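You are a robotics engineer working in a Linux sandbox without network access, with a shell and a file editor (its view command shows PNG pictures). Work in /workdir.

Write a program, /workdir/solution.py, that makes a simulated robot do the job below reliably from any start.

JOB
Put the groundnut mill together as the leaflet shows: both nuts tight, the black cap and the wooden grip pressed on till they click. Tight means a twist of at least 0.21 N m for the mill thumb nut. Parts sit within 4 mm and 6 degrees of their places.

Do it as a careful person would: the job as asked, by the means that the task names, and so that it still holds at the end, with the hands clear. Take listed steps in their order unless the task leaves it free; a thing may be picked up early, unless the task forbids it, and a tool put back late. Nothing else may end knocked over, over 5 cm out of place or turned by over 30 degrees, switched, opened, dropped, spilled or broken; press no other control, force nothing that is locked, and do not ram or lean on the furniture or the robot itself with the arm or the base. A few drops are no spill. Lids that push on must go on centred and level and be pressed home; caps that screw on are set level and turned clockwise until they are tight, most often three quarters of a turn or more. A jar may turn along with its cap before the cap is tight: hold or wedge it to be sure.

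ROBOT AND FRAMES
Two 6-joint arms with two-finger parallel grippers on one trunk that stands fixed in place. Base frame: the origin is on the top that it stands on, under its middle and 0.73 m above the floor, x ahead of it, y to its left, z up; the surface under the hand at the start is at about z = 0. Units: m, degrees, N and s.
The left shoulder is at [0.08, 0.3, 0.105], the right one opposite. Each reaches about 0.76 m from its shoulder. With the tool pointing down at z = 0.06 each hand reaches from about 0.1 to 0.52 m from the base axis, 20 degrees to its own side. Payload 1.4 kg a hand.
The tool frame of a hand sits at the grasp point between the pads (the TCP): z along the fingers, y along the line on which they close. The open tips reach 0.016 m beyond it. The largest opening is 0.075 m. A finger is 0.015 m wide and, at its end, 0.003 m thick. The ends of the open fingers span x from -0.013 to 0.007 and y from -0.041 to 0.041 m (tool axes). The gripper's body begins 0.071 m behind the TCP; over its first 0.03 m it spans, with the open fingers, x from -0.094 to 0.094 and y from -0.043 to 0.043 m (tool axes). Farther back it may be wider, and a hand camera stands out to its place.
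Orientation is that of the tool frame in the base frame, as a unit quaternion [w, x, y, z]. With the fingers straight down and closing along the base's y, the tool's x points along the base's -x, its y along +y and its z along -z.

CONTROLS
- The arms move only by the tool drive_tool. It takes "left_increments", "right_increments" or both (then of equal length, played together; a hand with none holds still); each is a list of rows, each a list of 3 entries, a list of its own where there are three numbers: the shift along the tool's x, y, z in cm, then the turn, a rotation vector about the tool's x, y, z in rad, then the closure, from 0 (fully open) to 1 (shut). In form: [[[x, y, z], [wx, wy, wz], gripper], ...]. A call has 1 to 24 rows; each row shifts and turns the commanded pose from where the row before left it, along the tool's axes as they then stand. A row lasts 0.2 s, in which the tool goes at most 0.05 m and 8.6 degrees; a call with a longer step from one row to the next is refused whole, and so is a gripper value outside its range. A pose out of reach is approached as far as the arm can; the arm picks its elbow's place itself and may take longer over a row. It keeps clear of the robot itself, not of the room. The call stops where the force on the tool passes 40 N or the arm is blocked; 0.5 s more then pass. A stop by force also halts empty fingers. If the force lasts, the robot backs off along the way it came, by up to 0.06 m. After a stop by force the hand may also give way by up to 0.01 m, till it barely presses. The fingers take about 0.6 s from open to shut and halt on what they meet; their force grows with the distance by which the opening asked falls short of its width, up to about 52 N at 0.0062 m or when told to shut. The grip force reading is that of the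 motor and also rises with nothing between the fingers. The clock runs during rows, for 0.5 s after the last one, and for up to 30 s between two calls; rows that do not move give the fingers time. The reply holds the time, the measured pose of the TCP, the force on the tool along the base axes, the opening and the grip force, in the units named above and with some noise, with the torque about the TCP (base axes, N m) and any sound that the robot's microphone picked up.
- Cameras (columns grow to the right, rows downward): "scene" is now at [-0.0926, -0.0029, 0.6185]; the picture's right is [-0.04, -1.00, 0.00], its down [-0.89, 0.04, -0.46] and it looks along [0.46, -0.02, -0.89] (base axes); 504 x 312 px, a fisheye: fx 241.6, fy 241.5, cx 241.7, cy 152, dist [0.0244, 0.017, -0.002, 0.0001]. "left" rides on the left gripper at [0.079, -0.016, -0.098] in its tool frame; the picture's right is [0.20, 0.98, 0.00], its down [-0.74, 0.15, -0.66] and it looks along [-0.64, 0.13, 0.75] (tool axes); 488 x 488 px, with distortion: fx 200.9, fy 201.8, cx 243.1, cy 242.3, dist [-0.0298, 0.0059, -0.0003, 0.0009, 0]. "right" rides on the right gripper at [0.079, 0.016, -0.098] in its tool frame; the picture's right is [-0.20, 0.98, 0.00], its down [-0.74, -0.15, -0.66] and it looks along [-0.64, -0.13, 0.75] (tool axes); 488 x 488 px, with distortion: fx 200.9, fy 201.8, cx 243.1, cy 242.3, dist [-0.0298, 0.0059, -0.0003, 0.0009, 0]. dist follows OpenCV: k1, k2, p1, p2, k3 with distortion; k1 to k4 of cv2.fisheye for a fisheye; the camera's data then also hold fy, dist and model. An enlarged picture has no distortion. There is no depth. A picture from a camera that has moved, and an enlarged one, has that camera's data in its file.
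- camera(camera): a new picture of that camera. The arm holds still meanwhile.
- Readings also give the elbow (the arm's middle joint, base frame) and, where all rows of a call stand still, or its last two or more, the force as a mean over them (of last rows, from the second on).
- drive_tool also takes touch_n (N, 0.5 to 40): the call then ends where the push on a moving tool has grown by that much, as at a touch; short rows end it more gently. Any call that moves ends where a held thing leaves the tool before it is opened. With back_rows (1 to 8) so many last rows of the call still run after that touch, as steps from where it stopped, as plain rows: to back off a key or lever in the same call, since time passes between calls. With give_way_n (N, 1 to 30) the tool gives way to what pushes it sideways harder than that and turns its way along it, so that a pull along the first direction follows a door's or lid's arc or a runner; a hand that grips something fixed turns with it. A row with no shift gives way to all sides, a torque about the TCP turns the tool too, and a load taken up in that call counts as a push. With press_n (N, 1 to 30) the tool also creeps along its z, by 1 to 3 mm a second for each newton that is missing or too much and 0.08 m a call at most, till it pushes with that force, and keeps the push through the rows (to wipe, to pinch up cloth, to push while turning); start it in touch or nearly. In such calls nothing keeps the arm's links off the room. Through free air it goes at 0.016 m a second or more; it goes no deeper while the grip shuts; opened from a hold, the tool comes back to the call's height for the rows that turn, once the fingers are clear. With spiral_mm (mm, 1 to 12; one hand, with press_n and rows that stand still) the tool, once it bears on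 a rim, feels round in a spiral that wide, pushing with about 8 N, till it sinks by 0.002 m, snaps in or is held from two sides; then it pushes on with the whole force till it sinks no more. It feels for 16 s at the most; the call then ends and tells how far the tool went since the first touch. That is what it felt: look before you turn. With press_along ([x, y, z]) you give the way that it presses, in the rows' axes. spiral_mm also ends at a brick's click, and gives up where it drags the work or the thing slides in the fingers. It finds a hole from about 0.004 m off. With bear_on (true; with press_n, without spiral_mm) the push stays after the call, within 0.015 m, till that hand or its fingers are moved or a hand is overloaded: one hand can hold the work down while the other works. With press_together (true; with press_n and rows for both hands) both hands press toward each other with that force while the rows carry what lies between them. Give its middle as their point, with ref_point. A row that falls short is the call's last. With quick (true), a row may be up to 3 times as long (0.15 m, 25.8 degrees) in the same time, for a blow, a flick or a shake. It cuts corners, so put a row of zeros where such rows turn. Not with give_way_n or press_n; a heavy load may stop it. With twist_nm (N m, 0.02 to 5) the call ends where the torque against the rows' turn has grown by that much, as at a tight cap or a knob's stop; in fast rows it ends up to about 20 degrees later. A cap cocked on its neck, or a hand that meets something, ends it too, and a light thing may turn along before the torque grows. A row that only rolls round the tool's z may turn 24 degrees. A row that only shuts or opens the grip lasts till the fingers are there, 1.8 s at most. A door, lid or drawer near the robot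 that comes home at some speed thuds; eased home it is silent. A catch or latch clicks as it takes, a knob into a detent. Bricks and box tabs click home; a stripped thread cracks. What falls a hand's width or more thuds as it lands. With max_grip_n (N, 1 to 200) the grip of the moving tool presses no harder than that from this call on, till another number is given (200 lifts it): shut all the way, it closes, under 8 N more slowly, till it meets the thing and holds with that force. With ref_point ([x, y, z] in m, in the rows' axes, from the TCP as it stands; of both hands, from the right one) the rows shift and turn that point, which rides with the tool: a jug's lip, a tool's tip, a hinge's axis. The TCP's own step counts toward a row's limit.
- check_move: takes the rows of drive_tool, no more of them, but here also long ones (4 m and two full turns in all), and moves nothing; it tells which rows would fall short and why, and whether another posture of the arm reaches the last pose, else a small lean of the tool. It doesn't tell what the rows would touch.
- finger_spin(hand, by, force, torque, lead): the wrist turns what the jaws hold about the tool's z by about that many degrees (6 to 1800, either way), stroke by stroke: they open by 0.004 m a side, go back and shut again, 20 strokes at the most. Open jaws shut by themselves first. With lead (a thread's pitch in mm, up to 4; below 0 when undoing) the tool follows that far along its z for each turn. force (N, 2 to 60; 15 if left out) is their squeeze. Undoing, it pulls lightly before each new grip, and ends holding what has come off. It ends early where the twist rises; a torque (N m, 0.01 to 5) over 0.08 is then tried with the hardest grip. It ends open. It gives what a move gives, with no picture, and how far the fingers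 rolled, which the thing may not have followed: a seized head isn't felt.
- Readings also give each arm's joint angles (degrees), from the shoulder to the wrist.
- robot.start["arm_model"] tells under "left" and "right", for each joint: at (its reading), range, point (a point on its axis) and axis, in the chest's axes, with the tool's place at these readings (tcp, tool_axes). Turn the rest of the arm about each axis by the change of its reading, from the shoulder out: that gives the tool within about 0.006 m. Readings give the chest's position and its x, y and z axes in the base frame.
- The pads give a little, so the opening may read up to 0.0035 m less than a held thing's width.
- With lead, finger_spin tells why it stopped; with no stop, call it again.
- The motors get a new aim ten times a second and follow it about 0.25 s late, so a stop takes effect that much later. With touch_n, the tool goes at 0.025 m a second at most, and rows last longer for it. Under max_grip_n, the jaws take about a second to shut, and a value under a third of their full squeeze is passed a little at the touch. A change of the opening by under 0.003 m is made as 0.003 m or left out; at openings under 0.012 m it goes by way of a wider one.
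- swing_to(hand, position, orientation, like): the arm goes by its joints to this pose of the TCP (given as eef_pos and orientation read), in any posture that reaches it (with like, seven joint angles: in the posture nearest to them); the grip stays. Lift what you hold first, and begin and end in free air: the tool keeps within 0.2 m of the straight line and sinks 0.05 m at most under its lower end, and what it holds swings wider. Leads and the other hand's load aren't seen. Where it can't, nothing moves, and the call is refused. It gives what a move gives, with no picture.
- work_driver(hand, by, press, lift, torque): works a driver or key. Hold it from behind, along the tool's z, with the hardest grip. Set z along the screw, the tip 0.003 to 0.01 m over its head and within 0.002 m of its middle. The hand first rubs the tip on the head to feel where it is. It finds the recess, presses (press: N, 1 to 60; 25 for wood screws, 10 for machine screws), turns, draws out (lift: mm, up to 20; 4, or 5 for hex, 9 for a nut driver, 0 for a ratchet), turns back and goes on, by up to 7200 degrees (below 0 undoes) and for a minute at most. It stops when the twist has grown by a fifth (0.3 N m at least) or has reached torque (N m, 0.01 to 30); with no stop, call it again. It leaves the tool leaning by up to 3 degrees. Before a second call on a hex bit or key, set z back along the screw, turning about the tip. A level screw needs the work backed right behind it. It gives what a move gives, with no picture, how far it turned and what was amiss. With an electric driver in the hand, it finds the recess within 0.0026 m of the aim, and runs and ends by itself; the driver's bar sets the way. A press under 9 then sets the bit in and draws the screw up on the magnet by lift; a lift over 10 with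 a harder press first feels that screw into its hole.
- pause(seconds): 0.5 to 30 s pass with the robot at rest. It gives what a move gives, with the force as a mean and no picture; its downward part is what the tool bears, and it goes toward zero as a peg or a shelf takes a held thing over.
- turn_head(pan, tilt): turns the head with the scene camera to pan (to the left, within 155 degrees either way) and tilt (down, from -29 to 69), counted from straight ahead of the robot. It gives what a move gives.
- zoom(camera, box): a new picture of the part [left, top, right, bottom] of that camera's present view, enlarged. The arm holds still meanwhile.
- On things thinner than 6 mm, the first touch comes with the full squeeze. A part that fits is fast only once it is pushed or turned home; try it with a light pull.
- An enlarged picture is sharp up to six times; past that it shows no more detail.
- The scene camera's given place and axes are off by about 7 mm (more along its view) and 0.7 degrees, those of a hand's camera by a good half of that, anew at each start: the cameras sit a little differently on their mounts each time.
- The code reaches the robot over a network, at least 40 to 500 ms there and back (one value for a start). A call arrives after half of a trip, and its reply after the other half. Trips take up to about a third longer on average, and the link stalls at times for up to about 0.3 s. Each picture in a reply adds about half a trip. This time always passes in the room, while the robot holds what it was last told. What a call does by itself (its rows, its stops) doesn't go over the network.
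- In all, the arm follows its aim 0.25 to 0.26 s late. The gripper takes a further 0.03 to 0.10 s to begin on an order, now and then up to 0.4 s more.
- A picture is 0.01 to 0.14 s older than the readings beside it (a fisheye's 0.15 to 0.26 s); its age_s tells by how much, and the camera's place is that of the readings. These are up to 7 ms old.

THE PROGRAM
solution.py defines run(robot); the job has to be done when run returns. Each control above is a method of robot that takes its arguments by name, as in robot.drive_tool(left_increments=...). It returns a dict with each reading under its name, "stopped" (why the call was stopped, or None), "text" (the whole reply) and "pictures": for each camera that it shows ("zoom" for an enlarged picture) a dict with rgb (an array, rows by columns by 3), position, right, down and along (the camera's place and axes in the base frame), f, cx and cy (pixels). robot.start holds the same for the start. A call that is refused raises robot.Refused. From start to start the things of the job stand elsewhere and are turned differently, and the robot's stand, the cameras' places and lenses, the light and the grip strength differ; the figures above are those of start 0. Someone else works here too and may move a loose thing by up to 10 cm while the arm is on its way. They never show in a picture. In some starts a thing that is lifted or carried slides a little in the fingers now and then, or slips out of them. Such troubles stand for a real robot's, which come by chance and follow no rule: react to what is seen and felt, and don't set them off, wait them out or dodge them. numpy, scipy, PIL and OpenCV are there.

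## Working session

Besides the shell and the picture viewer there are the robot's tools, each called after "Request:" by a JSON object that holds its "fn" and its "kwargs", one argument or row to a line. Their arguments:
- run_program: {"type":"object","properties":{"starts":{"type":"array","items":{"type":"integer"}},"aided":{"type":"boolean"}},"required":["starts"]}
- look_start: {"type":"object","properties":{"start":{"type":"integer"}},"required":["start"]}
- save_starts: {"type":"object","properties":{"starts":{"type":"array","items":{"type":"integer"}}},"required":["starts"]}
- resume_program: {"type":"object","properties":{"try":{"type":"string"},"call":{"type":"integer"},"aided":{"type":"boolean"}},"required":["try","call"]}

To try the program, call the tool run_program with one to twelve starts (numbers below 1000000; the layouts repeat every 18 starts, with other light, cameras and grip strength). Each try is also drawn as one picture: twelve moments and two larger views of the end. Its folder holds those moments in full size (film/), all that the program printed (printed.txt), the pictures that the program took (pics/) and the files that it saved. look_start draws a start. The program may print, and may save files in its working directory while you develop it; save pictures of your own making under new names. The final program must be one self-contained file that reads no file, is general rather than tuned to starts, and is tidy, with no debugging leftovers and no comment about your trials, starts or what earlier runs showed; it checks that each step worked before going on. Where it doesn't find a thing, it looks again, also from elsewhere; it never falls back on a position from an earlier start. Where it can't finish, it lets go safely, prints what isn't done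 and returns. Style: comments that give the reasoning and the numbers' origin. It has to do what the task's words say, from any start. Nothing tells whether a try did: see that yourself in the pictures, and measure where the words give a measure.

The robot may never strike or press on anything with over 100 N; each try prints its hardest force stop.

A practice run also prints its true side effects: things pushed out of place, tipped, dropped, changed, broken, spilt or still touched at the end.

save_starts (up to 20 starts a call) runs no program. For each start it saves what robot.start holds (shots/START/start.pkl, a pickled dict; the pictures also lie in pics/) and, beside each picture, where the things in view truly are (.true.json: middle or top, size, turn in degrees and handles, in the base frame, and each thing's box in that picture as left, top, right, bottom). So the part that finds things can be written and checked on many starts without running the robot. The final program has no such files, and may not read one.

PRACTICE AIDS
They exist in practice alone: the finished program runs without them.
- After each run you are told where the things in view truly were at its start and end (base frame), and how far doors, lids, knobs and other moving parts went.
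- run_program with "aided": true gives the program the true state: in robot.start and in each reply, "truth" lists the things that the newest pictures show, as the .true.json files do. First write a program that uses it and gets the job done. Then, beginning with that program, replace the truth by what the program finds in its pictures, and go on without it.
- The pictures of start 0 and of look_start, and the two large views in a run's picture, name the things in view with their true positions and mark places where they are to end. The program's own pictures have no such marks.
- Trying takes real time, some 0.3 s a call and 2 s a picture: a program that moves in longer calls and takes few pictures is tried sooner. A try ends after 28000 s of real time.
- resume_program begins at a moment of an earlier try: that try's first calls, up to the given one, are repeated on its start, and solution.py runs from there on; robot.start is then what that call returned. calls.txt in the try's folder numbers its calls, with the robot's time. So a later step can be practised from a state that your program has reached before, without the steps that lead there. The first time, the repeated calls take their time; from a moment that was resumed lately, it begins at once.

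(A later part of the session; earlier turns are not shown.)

```bash
cd /workdir/dev; cat p3_models.py p4_kin.py
```

```text
# ----------------------------------------------------------------------------
# The mill's parts (mm), measured in enlarged pictures. Each stands on z = 0.
# ----------------------------------------------------------------------------
POST = 72  # the posts' distance from the middle

STAND = [box(-100, 100, -65, 65, 2, 19.5, "wood"),
         prism(rounded(90, 52, 18), 19.5, 28, "red", posts=False),
         Lathe([(13.8, 28), (13.8, 61, 0), (12.8, 62), (6.9, 62), (5.3, 60.4), (5.3, 30, 0)], colour="red")]
for end in (-POST, POST):
    STAND += [Lathe([(9.2, 28), (7.8, 38, 0), (7.8, 119), (0, 119)], (end, 0), "red"),
              Lathe([(4.2, 119), (4.2, 151.5, 0), (3.8, 151.6, 0), (3.8, 175, 0), (2, 178, 0), (0, 178)], (end, 0))]

HOLDER = [box(-40, 40, -35, 35, 0, 45, "wood")]

MODELS = {
    "bowl": [Lathe([(51, 0), (57, 32.7), (58.5, 34.3, 0), (57.5, 35.9, 0), (55.9, 33.8), (49, 5.3), (18.9, 5.3),
                    (18.9, 24), (15.1, 24), (15.1, 0)], colour="light")],
    "spindle": [Lathe([(3.5, 0, 0), (5, 1.5, 0), (5, 159), (0, 159)]), prism(hexagon(8.7), 159, 172.6),
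                Lathe([(3.6, 172.6, 0), (3.6, 182.7, 0), (2.7, 185.3, 0), (1.2, 187, 0), (0, 187)])],
    "lower burr": [Lathe([(27.6, 0), (27.6, 15), (5.5, 15), (5.5, 0)], colour="dark")],
    "upper burr": [Lathe([(27.6, 0), (27.6, 14.8), (12.6, 14.8), (12.6, 19.5, 0), (11.1, 21), (5.5, 21),
                          (5.5, 0)], colour="light")],
    "worm": [Lathe([(0, 0), (9.5, 0), (9.5, 34), (5.6, 34), (5.6, 0, 0)], colour="light"),
             Lathe([(9.5, 3, 0), (12.1, 5, 0), (12.1, 27, 0), (9.5, 30, 0)], colour="light", outline=False)],
    "hopper": [Lathe([(23, 0), (53, 42), (53, 48), (49.6, 48), (20.5, 0)], colour="red")],
    "bridge": [box(-62, -10, -6.8, 6.8, 1, 13, "light"), box(10, 62, -6.8, 6.8, 1, 13, "light")],
    "nut": [Lathe([(0, 0), (8.5, 0), (8.5, 6, 0), (14.6, 6), (14.6, 18, 0), (13.9, 19), (4.1, 19), (4.1, 1, 0)],
                  colour="gold")],
    "collar": [Lathe([(11, 0), (11, 30), (6.8, 30), (5.4, 28.6), (5.4, 0)], colour="light")],
    "crank": [Lathe([(12, 0), (12, 15), (5, 15, 0), (5, 0, 0)], colour="red"),
              box(10, 82, -6.7, 6.7, 1.5, 11.5, "red"),
              Lathe([(0, 0), (11.4, 0), (11.4, 15), (0, 15)], (92, 0), "red"),
              Lathe([(3.8, 15), (3.8, 38, 0), (2.3, 40.6, 0), (0, 41)], (92, 0))],
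    "cap": [Lathe([(0, 0), (11, 0), (11, 16), (6.5, 19.7, 0), (0, 20)], colour="dark")],
    "grip": [Lathe([(0, 0), (11, 0, 0), (11.8, 1), (11.8, 28, 0), (14.2, 42, 0), (12, 54.3, 0), (8, 56, 0),
                    (0, 56)], colour="wood")],
}
for end in (-1, 1):
    MODELS["hopper"] += [Lathe([(5.2, 26.5), (11, 26.5), (11, 52.5), (5.2, 52.5), (5.2, 26.6, 0)], (end * POST, 0), "red"),
                         box(*sorted([end * 51, end * 62]), -5.4, 5.4, 35, 46, "red")]
for x, bore in ((-POST, 5.2), (0, 5.6), (POST, 5.2)):
    MODELS["bridge"].append(Lathe([(12, 0), (12, 14), (bore, 14), (bore, 0)], (x, 0), "light"))


def hand_solids(opening):
    """What of its own hand the hand camera sees, a little oversize (tool axes)."""
    solids = [box(-94, 13, -52, 52, -101, -62)]
    for s in (-1, 1):
        def section(x0, x1, thick, z):
            y = s * (opening / MM / 2 - 0.6)
            return [(x0, y, z), (x1, y, z), (x1, y + s * thick, z), (x0, y + s * min(thick, 9), z)]
        knuckle = section(-18, 8.5, 7, -5)
        solids += [Block(section(-2, 8, 4, 17), knuckle), Block(knuckle, section(-62, 11, 28, -62))]
    return solids


class Kind:
    """A sort of part. period is the turn about its axis after which it looks the
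    same (0 for a round part); shade is a grey's (cool, bright), see Colours."""

    def __init__(self, name, solids, colour, period=0.0, shade=None, bore=None):
        self.name, self.solids, self.colour = name, solids, colour
        self.period, self.shade = period, shade
        self.bore = bore and [Lathe([bore, (bore[0], bore[1] - 1, 0)])]
        hull = hull_of(solids)
        self.middle = (hull.min(0) + hull.max(0)) / 2
        self.size = float(np.max(hull.max(0) - self.middle))
        self.skin = skin_of(solids, 4 * MM)
        # Points of the main colour: a few well within the part, many on its skin, and its corners.
        painted = [s for s in solids if s.colour == colour] or solids
        skins = [(skin_of([s], self.size / 3), s.hull().mean(0)) for s in painted]
        self.core = np.vstack([skin + 3 * MM * unit(middle - skin) for skin, middle in skins])
        self.patch = skin_of(painted, self.size / 8)
        self.corners = hull_of(painted)[ConvexHull(hull_of(painted)).vertices]


KINDS = {k.name: k for k in [
    Kind("plate", STAND[1:3], "red", np.pi), Kind("holder", HOLDER, "wood", np.pi),
    Kind("bowl", MODELS["bowl"], "light", shade=(0.11, 0.0)),
    Kind("spindle", MODELS["spindle"], "light"),
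    Kind("lower burr", MODELS["lower burr"], "dark", shade=(0.2, -0.5), bore=(5.5, 15)),
    Kind("upper burr", MODELS["upper burr"], "light", shade=(0.19, 0.05), bore=(5.5, 21)),
    Kind("worm", MODELS["worm"], "light", shade=(0.17, -0.1)),
    Kind("hopper", MODELS["hopper"], "red", np.pi),
    Kind("bridge", MODELS["bridge"], "light", np.pi, shade=(0.19, 0.05)),
    Kind("nut", MODELS["nut"], "gold"),
    Kind("collar", MODELS["collar"], "light", shade=(0.09, 0.2)),
    Kind("crank", MODELS["crank"], "red", 2 * np.pi),
    Kind("cap", MODELS["cap"], "dark", shade=(0.19, -0.75)),
    Kind("grip", MODELS["grip"], "wood")]}


# ----------------------------------------------------------------------------
# The arm's geometry.
# ----------------------------------------------------------------------------
def spins(axis, angles):
    """Rotation matrices about one coordinate axis, for an array of angles."""
    R = np.zeros(np.shape(angles) + (3, 3))
    i, j = (axis + 1) % 3, (axis + 2) % 3
    R[..., axis, axis] = 1
    R[..., i, i] = R[..., j, j] = np.cos(angles)
    R[..., j, i], R[..., i, j] = np.sin(angles), -np.sin(angles)
    return R


MOVING = [0, 1, 3, 4, 5, 6]  # of the seven joints in the readings, the third is fixed
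LEVEL_HAND = np.array([[0, 0, 1], [0, 1, 0], [-1, 0, 0]], float)  # fingers along x, camera below


def hand_axes(heading, tilt, roll=0.0):
    """Tool axes with the fingers `tilt` from straight down, towards `heading`."""
    return turn(UP * heading) @ spins(1, np.pi / 2 - tilt) @ spins(0, roll) @ LEVEL_HAND


class Linkage:
    """Closed-form kinematics for arrays of poses. The six joints are: azimuth,
    upper arm's elevation, elbow bend, wrist bend, wrist yaw and roll."""

    def __init__(self, model, chest):
        point, axis = np.array(model["point"]) + chest, unit(model["axis"])
        self.base, shoulder, elbow, wrist = point[0], point[1], point[3], point[4]
        ends = np.linalg.lstsq(np.c_[axis[5], -axis[6]], point[6] - point[5], rcond=None)[0]
        cross = point[6] + ends[1] * axis[6]  # where the yaw and roll axes meet
        tool = pose(np.array(model["tcp"]) + chest, np.array(model["tool_axes"]).T)
        self.shoulder = np.array([length((shoulder - self.base)[:2]), shoulder[2]])
        self.links = length(elbow - shoulder), length(wrist - elbow), length(cross - wrist)
        self.offset = -carry(inverse(tool), cross)
        now = self.joints(tool)
        room = (np.array(model["range"]) - np.array(model["at"])[:, None])[MOVING] * DEG
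        # Each joint's sense follows from its axis; these are the axes of mine.
        side = np.array([-np.sin(now[0]), np.cos(now[0]), 0])
        mine = [UP, -side, side, side, np.cross(unit(cross - wrist), side), tool[:3, 2]]
        self.sense = np.sign(np.sum(axis[MOVING] * mine, 1))
        self.zero = now - self.sense * np.array(model["at"])[MOVING] * DEG
        self.low, self.high = np.sort(now[:, None] + self.sense[:, None] * room, 1).T

    def from_readings(self, degrees):
        return self.zero + self.sense * np.array(degrees)[MOVING] * DEG

    def joints(self, T):
        """Joint angles for tool poses; NaN where the arm is too short."""
        R = T[..., :3, :3]
        w = T[..., :3, 3] - R @ self.offset - [*self.base[:2], 0]
        azimuth = np.arctan2(w[..., 1], w[..., 0])
        local = spins(2, -azimuth) @ R @ LEVEL_HAND.T
        yaw = np.arcsin(np.clip(local[..., 1, 0], -1, 1))
        pitch = np.arctan2(local[..., 2, 0], local[..., 0, 0])
        roll = np.arctan2(-local[..., 1, 2], local[..., 1, 1])
        upper, fore, short = self.links
        out = np.hypot(w[..., 0], w[..., 1]) - self.shoulder[0] - short * np.cos(pitch)
        up = w[..., 2] - self.shoulder[1] - short * np.sin(pitch)
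        with np.errstate(invalid="ignore"):
            bend = np.arccos((out ** 2 + up ** 2 - upper ** 2 - fore ** 2) / (2 * upper * fore))
        lift = np.arctan2(up, out) + np.arctan2(fore * np.sin(bend), upper + fore * np.cos(bend))
        return np.stack([azimuth, lift, bend, wrap(lift - bend - pitch), yaw, roll], -1)

    def skeleton(self, q):
        """Shoulder, elbow, wrist and wrist cross for joint angles."""
        slopes = np.cumsum(q[..., 1:4] * [1, -1, -1], -1)
        steps = np.stack([np.cos(slopes), np.sin(slopes)], -1) * np.array(self.links)[:, None]
        plane = self.shoulder + np.cumsum(np.concatenate([0 * steps[..., :1, :], steps], -2), -2)
        return np.stack([self.base[0] + plane[..., 0] * np.cos(q[..., :1]),
                         self.base[1] + plane[..., 0] * np.sin(q[..., :1]), plane[..., 1]], -1)

    def tool(self, q):
        q = np.asarray(q, float)
        T = np.zeros(q.shape[:-1] + (4, 4))
        T[..., :3, :3] = (spins(2, q[..., 0]) @ spins(1, q[..., 2] + q[..., 3] - q[..., 1])
                          @ spins(2, q[..., 4]) @ spins(0, q[..., 5]) @ LEVEL_HAND)
        T[..., :3, 3] = self.skeleton(q)[..., 3, :] + T[..., :3, :3] @ self.offset
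        T[..., 3, 3] = 1
        return T

    def slack(self, q):
        """How far the joints are from their nearest stop (negative: out of reach).
        A nearly straight elbow counts as a stop, as the arm is unsteady there; so does the
        fold of elbow and wrist at which check_move has the hand meet the upper arm."""
        room = np.minimum(np.minimum(q - self.low, self.high - q).min(-1), 160 * DEG - q[..., 2] - 0.42 * q[..., 3])
        return np.nan_to_num(np.minimum(room, q[..., 2] - 18 * DEG), nan=-1.0)
```

```bash
cd /workdir/dev; cat p5_find.py p6_arm.py
```

```text
# ----------------------------------------------------------------------------
# Finding things on the table by colour, outline and edges.
# ----------------------------------------------------------------------------
def stitched(tiles, focal=850.0):
    """One picture from enlarged pictures that a camera took without moving."""
    ends = [(np.array([[0, 0], t["rgb"].shape[1::-1]]) - [t["cx"], t["cy"]]) / t["f"] for t in tiles]
    low, high = np.min(ends, (0, 1)), np.max(ends, (0, 1))
    size = tuple(int(n) for n in (high - low) * focal)
    total, weight = 0, 1e-6
    for tile in tiles:
        k = focal / tile["f"]
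        warp = np.c_[np.eye(2) * k, -low * focal - k * np.array([tile["cx"], tile["cy"]])]
        ramps = [np.minimum(np.arange(n) + 1, n - np.arange(n)) for n in tile["rgb"].shape[:2]]
        share = cv2.warpAffine(np.minimum.outer(*ramps).astype(np.float32) ** 2, warp, size)[..., None]
        total += share * cv2.warpAffine(tile["rgb"], warp, size, borderMode=cv2.BORDER_REPLICATE)
        weight += share
    return dict(tiles[0], rgb=(total / weight).astype(np.uint8), f=focal, cx=-low[0] * focal, cy=-low[1] * focal)


class Colours:
    """Sorts a view's pixels by their colour against the green table's, which
    cancels the camera's cast and the light. warm is log(red / green), cool is
    log(blue / green) and bright is log(green), each less the table's."""

    def __init__(self, view):
        log = cv2.GaussianBlur(view.log, (0, 0), 0.7)
        r, g, b = log.transpose(2, 0, 1)
        green = (g - r > 0.07) & (2 * g - r - b > 0.08) & (g > 3.6)
        r, g, b = (log - (np.median(log[green], 0) if green.any() else 0)).transpose(2, 0, 1)
        self.warm, self.cool, self.bright = r - g, b - g, g
        self.blank = view.rgb.max(2) == 0
        # Measured (warm, cool): table within 0.06 of nought, greys (0.17, 0.1 to 0.2),
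        # wood (0.42, -0.1 to -0.25), brass (0.38, -0.67), red paint (0.9, 0.1).
        red = self.warm > 0.6
        gold = ~red & (self.cool < -0.38) & (self.warm > 0.12)
        wood = ~red & ~gold & (self.warm > 0.29) & (self.cool < 0.03)
        # Black gloss mirrors the table's green, but darker than any shadow.
        self.table = ~gold & (0.7 * self.warm + 0.3 * self.cool < 0.085) & (self.bright > -0.8)
        grey = ~(red | gold | wood | self.table | self.blank)
        self.masks = {"red": red, "gold": gold, "wood": wood,
                      "light": grey & (self.bright > -0.65), "dark": grey & (self.bright < -0.15)}


def silhouette(view, scene, grown=0):
    """The pixels that the scene's solids cover, widened by `grown` pixels."""
    mask = np.zeros((view.height, view.width), np.uint8)
    for solids, T in scene:
        for solid in solids:
            points = carry(T, solid.hull())
            if np.max((points - view.eye[:3, 3]) @ view.eye[:3, 2]) > 0.01:
                cv2.fillConvexPoly(mask, cv2.convexHull(np.round(view.project(points)).astype(np.int32)), 1)
    return cv2.dilate(mask, np.ones((2 * grown + 1,) * 2, np.uint8)) > 0


def outline_match(view, image, kind, poses, fine=True):
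    """For each pose, the image's mean within the part's outline less that just
    outside it. For an image that is 1 on the part's colour, a true pose gives about 1."""
    def seen(points, poses):
        return view.project(points @ poses[:, :3, :3].transpose(0, 2, 1) + poses[:, None, :3, 3])

    scores = view.pick(image, seen(kind.patch if fine else kind.core, poses), 0.5).mean(1)
    likely = scores > (0 if fine else 0.55)
    angles = np.linspace(0, 2 * np.pi, 33 if fine else 13)[1:]
    ways = np.c_[np.cos(angles), np.sin(angles)]
    corners = seen(kind.corners, poses[likely])
    rim = np.take_along_axis(corners, np.argmax(corners @ ways.T, 1)[..., None], 1)
    rim = np.concatenate([rim, (rim + np.roll(rim, 1, 1)) / 2], 1)
    ways = np.vstack([ways, unit(ways + np.roll(ways, 1, 0))])
    scale = view.focal[0] / np.linalg.norm(poses[likely, :3, 3] - view.eye[:3, 3], axis=1)
    scores[likely] -= view.pick(image, rim + ways * scale[:, None, None] * (2 if fine else 5) * MM, 0.5).mean(1)
    return np.where(likely, scores, 0)


def grid(low, high, step):
    x, y = np.meshgrid(*[np.arange(a, b + step / 2, step) for a, b in zip(low[:2], high[:2])])
    return np.c_[x.ravel(), y.ravel(), 0 * x.ravel()]


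def search(view, colours, kind, rest, low, high, known, yaws=None, count=1):
    """Looks for a part that rests on the table in the pose `rest`, at any turn,
    with its middle between the corners low and high. `known` is the scene of
    things already placed. Returns (score, pose) for the likely spots, best first."""
    image = colours.masks[kind.colour].astype(np.float32)
    image[silhouette(view, known, 1) | colours.blank] = 0.5
    middle = carry(rest, kind.middle)
    if yaws is None:
        period = kind.period if rest[2, 2] ** 2 > 0.9 else 2 * np.pi
        yaws = np.arange(0, period + 1e-6, min(7 * MM / kind.size, 15 * DEG))
    spots = grid(low, high, np.clip(kind.size / 10, 3 * MM, 7 * MM)) + middle[2] * UP
    # Only spots near a rim of the right colour can hold the part.
    span = int(kind.size * view.focal[0] / length(spots.mean(0) - view.eye[:3, 3])) | 1
    share = view.pick(cv2.blur((image > 0.7).astype(np.float32), (span, span)), view.project(spots), 0)
    spots = spots[(share > 0.04) & (view.pick(cv2.dilate(colours.table.astype(np.uint8), np.ones((3 * span,) * 2)),
                                             view.project(spots), 0) > 0)]
    if len(spots) == 0:
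        return []
    poses = np.tile([upright((0, 0, 0), yaw) @ shifted(rest, -middle) for yaw in yaws], (len(spots), 1, 1, 1))
    poses[..., :3, 3] += spots[:, None]
    scores = np.stack([outline_match(view, image, kind, poses[:, j], False) for j in range(len(yaws))], 1)
    found = []
    while len(found) < 14 and scores.max() > 0.25 and sum(f[0] > 1.35 for f in found) < count:
        i, j = np.unravel_index(np.argmax(scores), scores.shape)
        # Trying the other quarter turns too tells the ends and sides of a nearly even part apart.
        quarters = range(int(round((yaws[-1] - yaws[0]) / (np.pi / 2))) or 1)
        starts = [turned_about(poses[i, j], n * np.pi / 2 * UP, spots[i]) for n in quarters]
        found.append(max((judged(view, colours, image, kind, T, known) for T in starts), key=lambda f: f[0]))
        scores[np.linalg.norm(spots - spots[i], axis=1) < kind.size + 8 * MM] = 0
    return sorted(found, key=lambda f: -f[0])


def judged(view, colours, image, kind, T, known):
    """Fits the part's edges from T. The score adds outline and edges, each up to
    1, and takes off for a grey of the wrong shade."""
    for step in (3 * MM, 2 * MM, 1 * MM):
        turns = (0, -0.7, 0.7) if kind.period or abs(T[2, 2]) < 0.9 else (0,)
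        near = np.array([shifted(turned_about(T, UP * n * step / kind.size, carry(T, kind.middle)), by)
                         for by in grid([-step] * 2, [step] * 2, step) for n in turns])
        scores = outline_match(view, image, kind, near)
        T = near[np.argmax(scores)]
    if scores.max() < 0.3:
        return float(scores.max()), T
    spread = ([3 * MM, 3 * MM, 0.3 * MM], [0.2 * DEG, 0.2 * DEG, 5 * DEG])
    T, support, _ = max((fit([view], kind.solids, T, known, spread, reach=reach * MM) for reach in (1.5, 4)),
                        key=lambda f: f[1])
    if kind.bore:
        # The bore is what tells a burr from the cooker's discs of the same size.
        support = (support + edge_support(view, kind.bore, T, known)) / 2
    score = outline_match(view, image, kind, T[None])[0] + support
    if kind.shade is not None:
        pixels = view.project(carry(T, kind.patch))
        pixels = pixels[view.pick(image, pixels, 0) > 0.7]
        if len(pixels):
            cool, bright = (np.percentile(view.pick(i, pixels, 0), 60) for i in (colours.cool, colours.bright))
            score -= max(abs(cool - kind.shade[0]) - 0.03, 0) * 6 + max(abs(bright - kind.shade[1]) - 0.25, 0) * 2
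    return float(score), T


# ----------------------------------------------------------------------------
# Driving an arm accurately in spite of its soft, sticky joints.
# ----------------------------------------------------------------------------
WIDEST = 0.075


class Trouble(Exception):
    """A step did not work out; the message says what was seen or felt."""


class Arm:
    """Poses given to and got from an Arm are true ones: the motors' reading,
    corrected by `bias` (a turn in tool axes) and `drift`, which pictures supply."""

    # A joint follows only once its aim is this far beyond it (measured in small steps).
    PLAY = np.array([0.05, 0.1, 0.1, 0.75, 0.6, 0.7]) * DEG
    SAG = np.array([0.4, 1, 1, 2, 1.2, 1.2]) * DEG  # in free air no joint trails its aim by more

    def __init__(self, robot, side):
        self.robot, self.side = robot, side
        self.linkage = Linkage(robot.start["arm_model"][side], np.array(robot.start["chest position"]))
        self.bias, self.drift = np.eye(4), np.zeros(3)
        self.read(robot.start)
        self.aim, self.gap = self.q.copy(), WIDEST
        self.lean = np.zeros(6)  # how much of its play each joint has taken up, -1 to 1
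        self.lens = View(robot.start["pictures"][side])
        self.given_mount = inverse(self.linkage.tool(self.q)) @ self.lens.eye
        self.mount = self.given_mount
        self.at_mill = None  # bias and drift at the mill, once that has been seen

    def read(self, reply):
        w, x, y, z = reply[self.side + "_orientation"]
        self.q = self.linkage.joints(pose(reply[self.side + "_eef_pos"], Rotation.from_quat([x, y, z, w]).as_matrix()))
        self.opening = reply[self.side + "_opening"]
        self.force = np.array(reply[self.side + "_wrist_force"])
        self.torque = np.array(reply[self.side + "_wrist_torque"])
        self.reply = reply

    @property
    def tool(self):
        return self.tools(self.q)

    def tools(self, q):
        T = self.linkage.tool(q) @ self.bias
        T[..., :3, 3] += self.drift
        return T

    def joints(self, T):
        T = np.array(T)
        T[..., :3, 3] -= self.drift
        return self.linkage.joints(T @ inverse(self.bias))

    def is_at(self, T):
        """Takes note that the tool truly is at T."""
        reading = self.linkage.tool(self.q)
        self.bias, self.drift = pose(axes=reading[:3, :3].T @ T[:3, :3]), T[:3, 3] - reading[:3, 3]

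    def hand(self):
        """The hand as an entry of a scene: it hides things from its camera."""
        return hand_solids(self.opening), self.tool

    def look(self, points):
        """An enlarged picture of the given points from the hand's camera."""
        self.lens.eye = self.tool @ self.mount
        view = View(self.robot.zoom(camera=self.side, box=self.lens.box_around(points))["pictures"]["zoom"])
        # The wrist creeps on after a move; the picture tells where it has got to.
        self.q = self.linkage.joints(view.eye @ inverse(self.given_mount))
        view.eye = self.tool @ self.mount
        return view

    def find_mount(self):
        """Places the camera on the hand by the two open fingertips, which must
        show dark against a plain ground. Their corners lie at `tips`."""
        tips = np.array([[6.5, side * (self.opening / MM / 2 + 1.3), 15.5] for side in (-1, 1)]) * MM
        view = self.look(carry(self.tool, np.vstack([tips + [0, side * 0.022, 0] for side in (-1, 1)])))
        view.eye = self.given_mount
        grey = view.rgb.mean(2)
        dark = np.argwhere(grey < 0.55 * np.median(grey))[:, ::-1]
        seen = []
        for pixel in view.project(tips):
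            near = dark[np.linalg.norm(dark - pixel, axis=1) < 0.1 * view.focal[0]]
            if len(near) < 50:
                raise Trouble(f"the {self.side} fingertips do not show")
            seen.append(near[near[:, 1] < near[:, 1].min() + 4].mean(0))
        offset = least_squares(lambda by: (view.project(tips + by * MM) - seen).ravel(), np.zeros(3)).x
        self.mount = shifted(self.given_mount, -offset * MM)

    def send(self, aims, gaps=None, **how):
        """Plays joint aims as rows of drive_tool. Returns why it stopped, or None."""
        rows, last = [], self.aim
        for aim, gap in zip(aims, gaps or [self.gap] * len(aims)):
            whole = inverse(self.linkage.tool(last)) @ self.linkage.tool(aim)
            # A row may go 50 mm and 8.6 degrees at most.
            count = int(max(length(whole[:3, 3]) / 0.044, length(turn_of(whole)) / (7.5 * DEG))) + 1
            between = np.linspace(last, aim, count + 1)
            for a, b in zip(between, between[1:]):
                step = inverse(self.linkage.tool(a)) @ self.linkage.tool(b)
                rows.append((b, gap, [(step[:3, 3] * 100).tolist(), turn_of(step).tolist(), 1 - gap / WIDEST]))
            last = aim
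        self.heard = ""
        for first in range(0, len(rows), 24):
            some, sag = rows[first:first + 24], self.aim - self.q
            self.read(self.robot.drive_tool(**{self.side + "_increments": [row for _, _, row in some]}, **how))
            self.heard += self.reply["text"]
            for aim, self.gap, _ in some:
                self.lean = np.clip(self.lean + (aim - self.aim) / self.PLAY / 2, -1, 1)
                self.aim = aim
            if self.reply["stopped"] or "commanded pose is now the measured" in self.reply["text"]:
                self.aim, self.lean = self.q.copy(), np.zeros(6)
                return self.reply["stopped"] or "it fell short"
            if "out of reach" in self.reply["text"]:
                self.aim = self.q + sag
                return "it was out of reach"
        return None

    def follow(self, path, gaps=None, **how):
        """Takes the joints along a path, aiming ahead of each by its play."""
        sag = self.aim - self.q - self.lean * self.PLAY
        aims, lean = [], self.lean
        for before, q in zip([self.q, *path], path):
            # The play is crossed gradually, or the readings' scatter would make it hunt.
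            lean = np.clip(lean + (q - before) / (0.3 * DEG), -1, 1)
            aims.append(q + sag + lean * self.PLAY)
        stopped = self.send(aims + aims[-1:], gaps and gaps + gaps[-1:], **how)
        if not stopped:
            self.lean = lean
        return stopped

    def through(self, poses, **how):
        path = self.joints(poses)
        if np.min(self.linkage.slack(path)) < -1 * DEG:
            raise Trouble("a move would leave the arm's reach")
        return self.follow(path, **how)

    def line(self, goal, speed=0.05, **how):
        """Moves the tool straight to a pose, at `speed` in m/s."""
        start = self.tool
        far = max(length(goal[:3, 3] - start[:3, 3]), 0.15 * length(turn_of(inverse(start) @ goal)))
        count = int(far / (0.2 * speed)) + 1
        return self.through([blend(start, goal, (n + 1) / count) for n in range(count)], **how)

    def nudge(self, point, by, rows=1, **how):
        """Shifts a point of the tool (tool axes) by the three big joints alone. They have
        hardly any play, so this is the exact way to go a few millimetres."""
        nudged = self.tools(self.q + np.eye(6)[:3] * 1e-4)
        slopes = np.array([carry(T, point) - carry(self.tool, point) for T in nudged]).T / 1e-4
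        step = np.r_[np.linalg.solve(slopes, by), 0, 0, 0]
        return self.send([self.aim + step * min(n / rows, 1) for n in range(1, rows + 2)], **how)

    def settle(self, goal, point=(0, 0, 0), within=0.9 * MM):
        """Brings the tool to a pose, above all its `point` (tool axes)."""
        for attempt in range(4):
            miss = carry(goal, point) - carry(self.tool, point)
            if attempt < 2 and (length(turn_of(inverse(goal) @ self.tool)) > 0.9 * DEG or length(miss) > 5 * MM):
                stopped = self.line(goal)
            elif length(miss) > within:
                stopped = self.nudge(point, miss * (1 if length(miss) > 2 * MM else 0.7))
            else:
                return
            if stopped:
                raise Trouble(f"the {self.side} hand was stopped: {stopped}")

    def set_gap(self, gap, **how):
        return self.send([self.aim], [float(np.clip(gap, 0, WIDEST))], **how)
```

```bash
cd /workdir/dev; cat p7_plan.py p8_table.py
```

```text
# ----------------------------------------------------------------------------
# Free space, grasps and routes.
# ----------------------------------------------------------------------------
def hand_balls(gap):
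    """Balls (x, y, z, radius in tool axes) that cover a hand and its camera.
    A finger is a wedge that widens away from the camera at 45 degrees."""
    balls = []
    for z, xs, radius, out in ((13.5, (-2, 3.5), 2.5, 1.3), (7.5, (-9, -3, 3), 3.2, 2.2), (0, (-15, -6, 3.5), 4.5, 3),
                               (-11, (-24, -11, 2), 6.5, 4.5), (-24, (-35, -18, -1), 9, 7.5),
                               (-40, (-54, -29, -3), 12, 10.5), (-59, (-82, -56, -30, -4), 14, 12.5)):
        balls += [(x, side * (gap / MM / 2 + out), z, radius) for x in xs for side in (-1, 1)]
    balls += [(x, y, -84, 16) for x in (-82, -57, -32, -7) for y in (-28, 0, 28)]
    balls += [(-68, 0, -105, 30), (-40, 0, -125, 33), (-44, 0, -162, 36), (12, 0, -119, 12), (42, 0, -116, 16),
              (84, -16, -111, 22), (84, 16, -111, 22)]
    return np.array(balls) * MM


def arm_balls(linkage, q):
    """Centres of balls of radius LINK that cover the arm from shoulder to wrist."""
    shoulder, elbow, wrist, cross = np.moveaxis(linkage.skeleton(q), -2, 0)
    flat = unit((cross - linkage.base) * [1, 1, 0])
    motor = cross + 0.045 * np.cross(unit(cross - wrist), np.cross(UP, flat))
    return np.stack([shoulder + s * (elbow - shoulder) for s in (0.2, 0.4, 0.6, 0.8)]
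                    + [elbow + s * (wrist - elbow) for s in (0, 0.2, 0.4, 0.6, 0.8, 1)] + [cross, motor], -2)


LINK = 0.042


class Space:
    """What is in the way: the table, points on the things on it, and the wall on its left."""

    def __init__(self, points, wall):
        self.tree, self.wall = cKDTree(points), wall

    def room(self, centres, radii):
        gap = self.tree.query(centres, distance_upper_bound=float(np.max(radii)) + 0.04)[0]
        return np.minimum(np.minimum(gap, self.wall - centres[..., 1]) - radii, 0.04)

    def clearance(self, arm, q, gap, load=None):
        """The least distance from arm, hand and load (points in tool axes) to anything,
        for each row of joints. The fingertips may come five times as near to the table."""
        T = arm.tools(q)
        balls, links = hand_balls(gap), arm_balls(arm.linkage, q) + arm.drift
        centres = balls[:, :3] @ T[:, :3, :3].transpose(0, 2, 1) + T[:, None, :3, 3]
        small = balls[:, 3] < 0.01
        least = [self.room(centres[:, small], balls[small, 3]), self.room(centres[:, ~small], balls[~small, 3]),
                 self.room(links, LINK), (centres[..., 2] - balls[:, 3]) * np.where(balls[:, 2] > -0.02, 5, 1)]
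        # The hand against its own upper arm and base; check_move stops the camera 90 and 118 mm from them.
        own = np.concatenate([links[:, :4], np.tile(arm.linkage.base + arm.drift + UP * [[-0.03], [0.02]], (len(q), 1, 1))], 1)
        apart = np.linalg.norm(centres[:, [0, 1, -10, -8, -2, -1], None] - own[:, None], axis=3)
        least += [apart[:, :4].min(2) - LINK - 0.035, apart[:, 4:, :4].min(2) - 0.083, apart[:, 4:, 4:].min(2) - 0.11]
        if load is not None:
            points = load @ T[:, :3, :3].transpose(0, 2, 1) + T[:, None, :3, 3]
            least += [self.room(points, 0.002), points[..., 2],
                      np.linalg.norm(points[:, :, None] - own[:, None], axis=3).min(2) - LINK - 0.01]
        return np.min([each.min(1) for each in least], 0)

    def merit(self, arm, tools, gap):
        """How good tool poses are, from 0 (only just possible) to 1 (ample room and reach)."""
        q = arm.joints(tools.reshape(-1, 4, 4))
        merit = np.minimum((arm.linkage.slack(q) - 3 * DEG) / (10 * DEG), 1)
        able = merit > 0
        if able.any():
            merit[able] = np.minimum(merit[able], (self.clearance(arm, q[able], gap) - 3 * MM) / (9 * MM))
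        return merit.reshape(tools.shape[:-2])

    def route(self, arm, goal, gap, load=None):
        """Joint angles that lead from where the arm is to `goal` through free air:
        the shortest way over a net of way points, its legs checked only as needed."""
        ends = np.array([arm.q, goal])
        raised = arm.joints(lifted(arm.tools(ends), [0.025, 0.05, 0.09, 0.15])).reshape(-1, 6)
        back = arm.joints([T @ pose((0, 0, -d)) for T in arm.tools(ends) for d in (0.04, 0.08)])
        inward = -np.sign(arm.linkage.base[1])
        net = [arm.joints(pose([*(arm.linkage.base[:2] + r * np.array([np.cos(a), np.sin(a)])), z], hand_axes(a, t * DEG)))
               for a in inward * np.arange(-30, 91, 15) * DEG for r in (0.2, 0.29, 0.38, 0.47)
               for z, t in ((0.1, 15), (0.18, 25), (0.27, 42), (0.36, 70))]
        nodes = np.vstack([raised, back, net])
        nodes = nodes[arm.linkage.slack(nodes) > 3 * DEG]
        nodes = np.vstack([ends, nodes[self.clearance(arm, nodes, gap, load) > 0.008]])
        places, tight = arm.tools(nodes)[:, :3, 3], self.clearance(arm, ends, gap, load)
        if tight[1] < 0:
            raise Trouble(f"there is no room for the {arm.side} arm where it is to go")
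        far = (np.linalg.norm(places[:, None] - places, axis=2)
               + 0.1 * np.linalg.norm(nodes[:, None] - nodes, axis=2))
        for margin in (0.022, 0.012):
            cost, checked = far + 0.03, set()
            for _ in range(400):
                total, before = dijkstra(cost, indices=0, return_predecessors=True)
                if not np.isfinite(total[1]):
                    break
                chain = [1]
                while chain[0]:
                    chain.insert(0, before[chain[0]])
                legs = [leg for leg in zip(chain, chain[1:]) if leg not in checked]
                if not legs:
                    return nodes[chain]
                for i, j in legs:
                    checked.add((i, j))
                    q = np.linspace(nodes[i], nodes[j], int(far[i, j] / 0.012) + 2)
                    # Close to a tight start or goal the margin may be as small as it is there.
                    away = np.linalg.norm(arm.tools(q)[:, None, :3, 3] - places[:2], axis=2)
                    needed = np.minimum(np.min(tight - 0.002 + 0.15 * away, 1), margin)
                    if np.any(self.clearance(arm, q, gap, load) < needed):
                        cost[i, j] = cost[j, i] = np.inf
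        raise Trouble(f"there is no free way for the {arm.side} arm")


class Grasp:
    """A way to hold a part: the tool's pose in the part's frame and the width
    between the pads (given in mm and degrees). `slant` leans the whole hand about its
    heading, for a sloping wall. `cost` counts against it when there is a choice."""

    def __init__(self, point, heading, tilt, width, floor=0.0, depth=None, slant=0.0, cost=0.0):
        lean = turn(slant * DEG * np.array([np.cos(heading * DEG), np.sin(heading * DEG), 0]))
        axes = lean @ hand_axes(heading * DEG, tilt * DEG)
        if depth is None:
            # The pads take the point as deep between them as leaves the tips 3 mm over the floor.
            spare = point[2] - floor - 3 - 6 * abs(axes[2, 0])
            depth = np.clip(16 - spare / max(-axes[2, 2], 0.1), 3, 13)
        self.tool = pose((np.array(point) - axes @ [1, 0, depth]) * MM, axes)
        self.point, self.width, self.slanted = np.array(point) * MM, width * MM, lean @ UP if slant else None
        self.gap = min(self.width + (24 if slant else 18) * MM, WIDEST)
        self.cost = cost + abs(min(abs(tilt), abs(abs(tilt) - 90)) - 25) / 200


def grasps_for(name):
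    tilts = (-15, 0, 12, 22, 28, 34, 39, 43)
    sideways = [s * t for s in (-1, 1) for t in range(50, 131, 8)]
    if name in ("lower burr", "upper burr"):
        return [Grasp((0, 0, 9), 0, t, 56) for t in tilts]
    if name == "bowl":
        return [Grasp((0, 0, 18), 0, t, 37.8, floor=5.3) for t in tilts]
    if name == "spindle":
        return [Grasp((0, 0, z), 0, t, 10) for z in (125, 145) for t in (22, 28, 34, 39, 45, 55)]
    if name == "hopper":
        # Across the wall, clear of the ears. The pads settle midway between the cone's slope and the upright rim.
        return [Grasp((48.5 * np.cos(a * DEG), 48.5 * np.sin(a * DEG), 40), a + 90 * s, t, 9, depth=5, slant=17 * s)
                for a in range(30, 151, 12) for s in (-1, 1) for t in tilts]
    if name == "bridge":
        # Across the middle ring the fingers can turn 24 degrees before they meet the bar.
        # Held by its far half, its near end would hide everything from the camera.
        return ([Grasp((-28, 0, 8), 0, t, 13.6, cost=0.15) for t in tilts]
                + [Grasp((0, 0, 8), h, t, 24, cost=0.01 * (24 - abs(h))) for h in (-24, -16, 16, 24) for t in tilts])
    if name == "crank":
        return ([Grasp((x, 0, 8), h, t, 13.4) for x in (30, 55) for h in (0, 180) for t in tilts]
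                + [Grasp((0, 0, 8), h, t, 24, cost=0.1) for h in (-24, 24, 156, 204) for t in tilts]
                + [Grasp((92, 0, 29), h, t, 7.6, floor=15, cost=0.3) for h in range(0, 360, 20) for t in tilts])
    if name == "grip":
        return [Grasp((0, 0, 20), 0, t, 23.6, depth=9) for t in sideways]
    height, width = {"worm": (22, 24.2), "nut": (13, 29.2), "collar": (19, 22), "cap": (11, 22)}[name]
    return [Grasp((0, 0, height), 0, t, width) for t in tilts]


def alike(kind, T):
    """The poses in which a part at T looks the same."""
    period = kind.period or 10 * DEG
    return np.array([T @ upright((0, 0, 0), a) for a in np.arange(0, 2 * np.pi - 1e-6, period)])


def lifted(poses, heights):
    out = np.repeat(poses[..., None, :, :], len(heights), -3)
    out[..., 2, 3] += heights
    return out


# ----------------------------------------------------------------------------
# What is where, and the moves that every step shares.
# ----------------------------------------------------------------------------
class Seat:
    """A part's place in the stand's frame (mm). On its way down the part passes `gates`:
    heights at which it meets a peg, each with the points of the part that must be on
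    target there. A part that `slides` may be let go on the spindle above its place."""

    def __init__(self, name, height, gates, x=0, yaw=0, slides=False):
        self.name, self.height, self.slides = name, height * MM, slides
        self.gates = [(z * MM, np.array(mouths) * MM) for z, mouths in gates]
        self.top = self.gates[0][0] if name != "hopper" else TIP * MM  # above this it is clear of the mill
        self.place = upright((x * MM, 0, height * MM), yaw * DEG)


BOSS, STUD, TIP = 62, 178, 217  # the heights of the boss, the studs and the seated spindle
BORE = [(0, 0, 0)]
# In the leaflet's order. The stand's x points to the left; the leaflet has the crank to the right.
SEATS = [Seat("bowl", 30, [(BOSS, BORE)]),
         Seat("spindle", 30, [(BOSS, BORE)]),
         Seat("lower burr", 62, [(TIP, BORE)], slides=True),
         Seat("upper burr", 77, [(TIP, BORE)], slides=True),
         Seat("worm", 98, [(TIP, BORE)], slides=True),
         Seat("hopper", 94, [(STUD - 26.5, [(-POST, 0, 26.5), (POST, 0, 26.5)])]),
         Seat("bridge", 146, [(TIP, BORE), (STUD, [(-POST, 0, 0), (POST, 0, 0)])]),
         Seat("nut", 160, [(STUD, BORE)], x=POST),
         Seat("nut", 160, [(STUD, BORE)], x=-POST),
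         Seat("collar", 160, [(TIP, BORE)]),
         Seat("crank", 190, [(TIP, BORE)], yaw=180),
         Seat("cap", 205, [(TIP, BORE)]),
         Seat("grip", 205, [(231, BORE)], x=-92)]

PARK = np.array([0, 130, 75, 40, 0, 0]) * DEG  # folded up and back, out of the head's view
BENCH = np.array([0.04, -0.45]), np.array([0.68, 0.62])  # all of the table that the arms reach
STAND_SKIN = skin_of(STAND, 4 * MM)


class Part:
    def __init__(self, name, T):
        self.name, self.kind, self.T = name, KINDS[name], T

    @property
    def middle(self):
        return carry(self.T, self.kind.middle)


def rests_of(name):
    """The poses in which a part may rest on the table, the usual one first."""
    if name == "grip":  # on its bulge and its narrow end
        return [pose((0, 0, 11.8 * MM), spins(1, 86.7 * DEG))]
    return [np.eye(4)]


class Table:
    def __init__(self, robot):
        self.robot = robot
        self.arms = [Arm(robot, "left"), Arm(robot, "right")]
        self.stand = self.head = self.left_edge = None
        self.loose, self.fitted, self.clutter = [], [], np.zeros((0, 3))
        self.held = None  # (arm, part, the part's pose in tool axes)

    def scene(self, but=None):
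        """Everything with a known shape and place."""
        return [(STAND, self.stand)] + [(p.kind.solids, p.T) for p in self.fitted + self.loose if p is not but]

    def named(self, name):
        return [p for p in self.loose if p.name == name]

    def space(self, arm, but=(), more=()):
        things = self.fitted + self.loose + list(more)
        other = self.arms[arm is self.arms[0]]
        ways = unit([w for w in np.ndindex(5, 5, 5) if 0 in w or 4 in w] - np.array(2))
        balls = np.vstack([arm_balls(other.linkage, PARK), other.linkage.base, other.linkage.base - 0.04 * UP,
                           carry(other.linkage.tool(PARK), hand_balls(0.05)[::5, :3]),
                           [(-0.025, 0, z) for z in np.arange(0, 0.7, 0.04)]])  # the last are the head's pole
        # A grab rail runs along the wall, 35 mm beyond the table's edge; the wall is 85 mm beyond.
        rail = [(x, self.left_edge + 0.035, z) for x in np.arange(-0.4, 0.7, 0.01) for z in (0.28, 0.3, 0.32)]
        return Space(np.vstack([carry(self.stand, STAND_SKIN), self.clutter, rail,
                                (balls[:, None] + LINK * ways).reshape(-1, 3) + arm.drift]
                               + [carry(p.T, p.kind.skin) for p in things if p not in but]),
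                     self.left_edge + 0.08)

    # ---- looking with the head

    def head_view(self, points=None):
        """The head's view of some points, or else of the whole table."""
        if points is not None:
            return View(self.robot.zoom(camera="scene", box=self.head.box_around(points))["pictures"]["zoom"],
                        self.head.eye)
        pixels = self.head.project(grid(*BENCH, 0.1))
        low = np.maximum(pixels.min(0), 0)
        high = np.minimum(pixels.max(0) + 10, [self.head.width, self.head.height])
        side = 134  # enlarged nearly four times, a pixel is under a millimetre
        lefts, tops = (np.linspace(a, b - side, int(np.ceil((b - a - 8) / (side - 8)))).astype(int).tolist()
                       for a, b in zip(low, high))
        return View(stitched([self.robot.zoom(camera="scene", box=[x, y, x + side, y + side])["pictures"]["zoom"]
                              for x in lefts for y in tops]), self.head.eye)

    def find_stand(self, view):
        """Finds the stand, and corrects the head camera so that it stands level on z = 0."""
        if self.stand is None:
            found = search(view, Colours(view), KINDS["plate"], np.eye(4), *BENCH, [])
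            if not found:
                raise Trouble("the stand does not show")
            rough, reach = found[0][1], 0.015
        else:
            rough, reach = self.stand, 0.04
        solids = STAND + [Placed(p.kind.solids, inverse(rough) @ p.T) for p in self.fitted]
        starts = sorted((slide_to_edges(view, solids, turned_about(rough, UP * a * DEG, rough[:3, 3]), [], reach)
                         for a in range(-12, 13, 2)), key=lambda start: -start[1])
        T, support, _ = max((fit([view], solids, T, [], (reach, [0.7 * DEG, 0.7 * DEG, 10 * DEG]), rough)
                             for T, _ in starts[:3]), key=lambda f: f[1])
        if support < 0.35:
            raise Trouble("the stand does not show")
        level = upright([*T[:2, 3], 0], np.pi / 2 + wrap(yaw_of(T) - np.pi / 2, np.pi))
        if self.stand is None:
            view.eye = self.head.eye = upright(level[:3, 3], yaw_of(T)) @ inverse(T) @ view.eye
        elif np.abs(carry(level, hull_of(STAND)) - carry(self.stand, hull_of(STAND))).max() < 8 * MM:
            return
        for part in self.fitted:
            part.T = level @ inverse(self.stand) @ part.T
        self.stand = level
        for arm in self.arms:
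            arm.at_mill = None

    def survey(self):
        """Parks the arms and finds the parts still to be fitted, and all else that is in the way."""
        for arm in self.arms:
            self.park(arm)
        view = self.head_view()
        self.find_stand(view)
        colours = Colours(view)
        self.loose = [p for p in self.loose if not self.has_gone(view, colours, p)]
        self.identify(view, colours, *BENCH)
        self.map_clutter(view, colours)

    def has_gone(self, view, colours, part):
        """Whether bare table shows where the part was. The slim spindle goes with its holder."""
        if part.name == "spindle" and part.T[2, 2] > 0.9:
            return all(self.has_gone(view, colours, holder) for holder in self.named("holder"))
        pixels = view.project(carry(part.T, part.kind.core))
        return view.pick(colours.table & ~colours.blank, pixels, False).mean() > 0.3

    def missing(self, name):
        wanted = 1 if name == "holder" else sum(seat.name == name for seat in SEATS[len(self.fitted):])
        return wanted - len(self.named(name))

    def identify(self, view, colours, low, high):
        """Looks for the missing parts between two corners on the table. Large and brightly
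        coloured things come first: they then explain their share of the picture."""
        for name in ("holder", "bowl", "hopper", "crank", "bridge", "nut", "grip", "upper burr",
                     "lower burr", "collar", "worm", "cap"):
            count = self.missing(name)
            if count > 0:
                found = search(view, colours, KINDS[name], rests_of(name)[0], low, high, self.scene(), count=count)
                self.loose += [Part(name, T) for score, T in found[:count] if score > 0.9]
        if self.missing("spindle"):
            self.loose += [Part("spindle", shifted(holder.T, 6 * MM * UP)) for holder in self.named("holder")]

    def map_clutter(self, view, colours):
        """Whatever is neither table nor a known thing is taken to be as big as it could
        be: a column on each spot, as high as the picture stays covered above it."""
        links = [([Lathe([(0, -70), (70, -35), (70, 35), (0, 70)])], pose(centre)) for arm in self.arms
                 for centre in np.vstack([arm_balls(arm.linkage, arm.q)[:5], arm.linkage.base])]
        plates = [([box(-55, 55, -125, 125, 0, 20)], pose(arm.linkage.base * [1, 1, 0])) for arm in self.arms]
        known = silhouette(view, self.scene() + links + plates, 5) | colours.blank
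        spots = grid(BENCH[0] - [0, 0.1], BENCH[1] + 0.08, 0.008)
        on_table = view.pick(colours.table & ~colours.blank, view.project(spots), False)
        self.left_edge = float(np.percentile(spots[on_table & (spots[:, 0] > 0.2), 1], 99.8))
        strange = cv2.morphologyEx((~colours.table & ~known).astype(np.uint8), cv2.MORPH_OPEN, np.ones((3, 3))) > 0
        spots = spots[spots[:, 1] < self.left_edge - 0.012]
        columns = spots[:, None] + np.arange(0, 0.28, 0.008)[:, None] * UP
        pixels = view.project(columns)
        covered = view.pick(strange, pixels, False)
        standing = np.cumprod(covered | ~view.inside(pixels) | view.pick(known, pixels, True), 1) > 0
        standing &= np.cumsum(covered[:, ::-1] | ~view.inside(pixels)[:, ::-1], 1)[:, ::-1] > 0
        self.clutter = columns[standing & covered[:, :1]]

    # ---- moving

    def travel(self, arm, goal, gap=None):
        """Takes the arm through free air to a tool pose or to joint angles."""
        goal = arm.joints(goal) if np.ndim(goal) == 2 else goal
        if arm.linkage.slack(goal) < 0:
            raise Trouble(f"a pose is out of the {arm.side} arm's reach")
        load, width = None, max(arm.opening, gap or 0)
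        if self.held and self.held[0] is arm:
            load = carry(self.held[2], skin_of(self.held[1].kind.solids, 0.012))
        nodes = self.space(arm).route(arm, goal, width, load) if self.stand is not None else [arm.q, goal]
        path = []
        for a, b in zip(nodes, nodes[1:]):
            step = inverse(arm.tools(a)) @ arm.tools(b)
            count = int(max(length(step[:3, 3]) / 0.028, np.abs(b - a).max() / (5 * DEG))) + 3
            path += [a + (b - a) * (1 - np.cos(np.pi * (n + 1) / count)) / 2 for n in range(count)]
        stopped = arm.follow(path, gap and [gap] * len(path))
        if stopped:
            raise Trouble(f"the {arm.side} arm was stopped on its way: {stopped}")
        arm.aim = arm.q + np.clip(arm.aim - arm.q, -arm.SAG, arm.SAG)

    def park(self, arm):
        if np.abs(arm.q - PARK).max() > 4 * DEG:
            self.travel(arm, PARK, None if self.held else WIDEST)

    def vantage(self, arm, room):
        """Goes to a place, `room` clear of things, from which the hand's camera sees the whole mill."""
        heading = np.arctan2(*(self.stand[:2, 3] - arm.linkage.base[:2])[::-1])
        back = np.array([np.cos(heading), np.sin(heading), 0])
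        views = np.array([pose(self.stand[:3, 3] - d * back + z * UP, hand_axes(heading, t * DEG))
                          for d in (0.07, 0.11, 0.15, 0.2, 0.25) for z, t in ((0.26, 32), (0.22, 25), (0.17, 18))])
        q = arm.joints(views)
        free = np.minimum(self.space(arm).clearance(arm, np.nan_to_num(q), max(arm.gap, 0.04)), room)
        self.travel(arm, views[np.argmax(np.where(arm.linkage.slack(q) > 4 * DEG, free, -1))])

    def bring_out(self, arm):
        """Only one arm is out at a time. Its first move is to get its bearings."""
        self.park(self.arms[arm is self.arms[0]])
        if arm.at_mill is None:
            self.vantage(arm, 0.04)
            self.get_bearings(arm, rough=True)
        arm.bias, arm.drift = arm.at_mill

    def get_bearings(self, arm, rough=False):
        """Corrects the arm's readings by how its camera sees the stand and the parts that sit firmly on it."""
        view = arm.look(np.vstack([carry(self.stand, hull_of(STAND) * (1.5 if rough else 1.1))]
                                  + [carry(T, hull_of(solids)) for solids, T in self.load()]))
        firm = [p for p in self.fitted if p.name in ("bowl", "hopper", "bridge")]
        mill = STAND + [Placed(p.kind.solids, inverse(self.stand) @ p.T) for p in firm]
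        for attempt in range(4):
            others = [(p.kind.solids, p.T) for p in self.fitted + self.loose if p not in firm]
            others += [arm.hand()] + self.load()
            if rough and not attempt:
                T = slide_to_edges(view, mill, self.stand, others, 0.045)[0]
                T, support, _ = fit([view], mill, T, others, (0.025, 5 * DEG), self.stand, 10 * MM)
            else:
                T, support = locate(view, mill, self.stand, others, (6 * MM, 1.5 * DEG), 0.012,
                                    carry(inverse(self.stand), arm.tool[:3, 3]))
            before = arm.tool
            arm.is_at(self.stand @ inverse(T) @ before)
            view.eye = arm.tool @ arm.mount
            if length((arm.tool - before)[:3, 3]) < 3 * MM:
                break
        if support < 0.3:
            raise Trouble(f"the {arm.side} hand's camera does not make out the stand")
        arm.at_mill = arm.bias, arm.drift
        return view

    def load(self):
        """The held part as a scene."""
        return [(self.held[1].kind.solids, self.held[0].tool @ self.held[2])] if self.held else []
```

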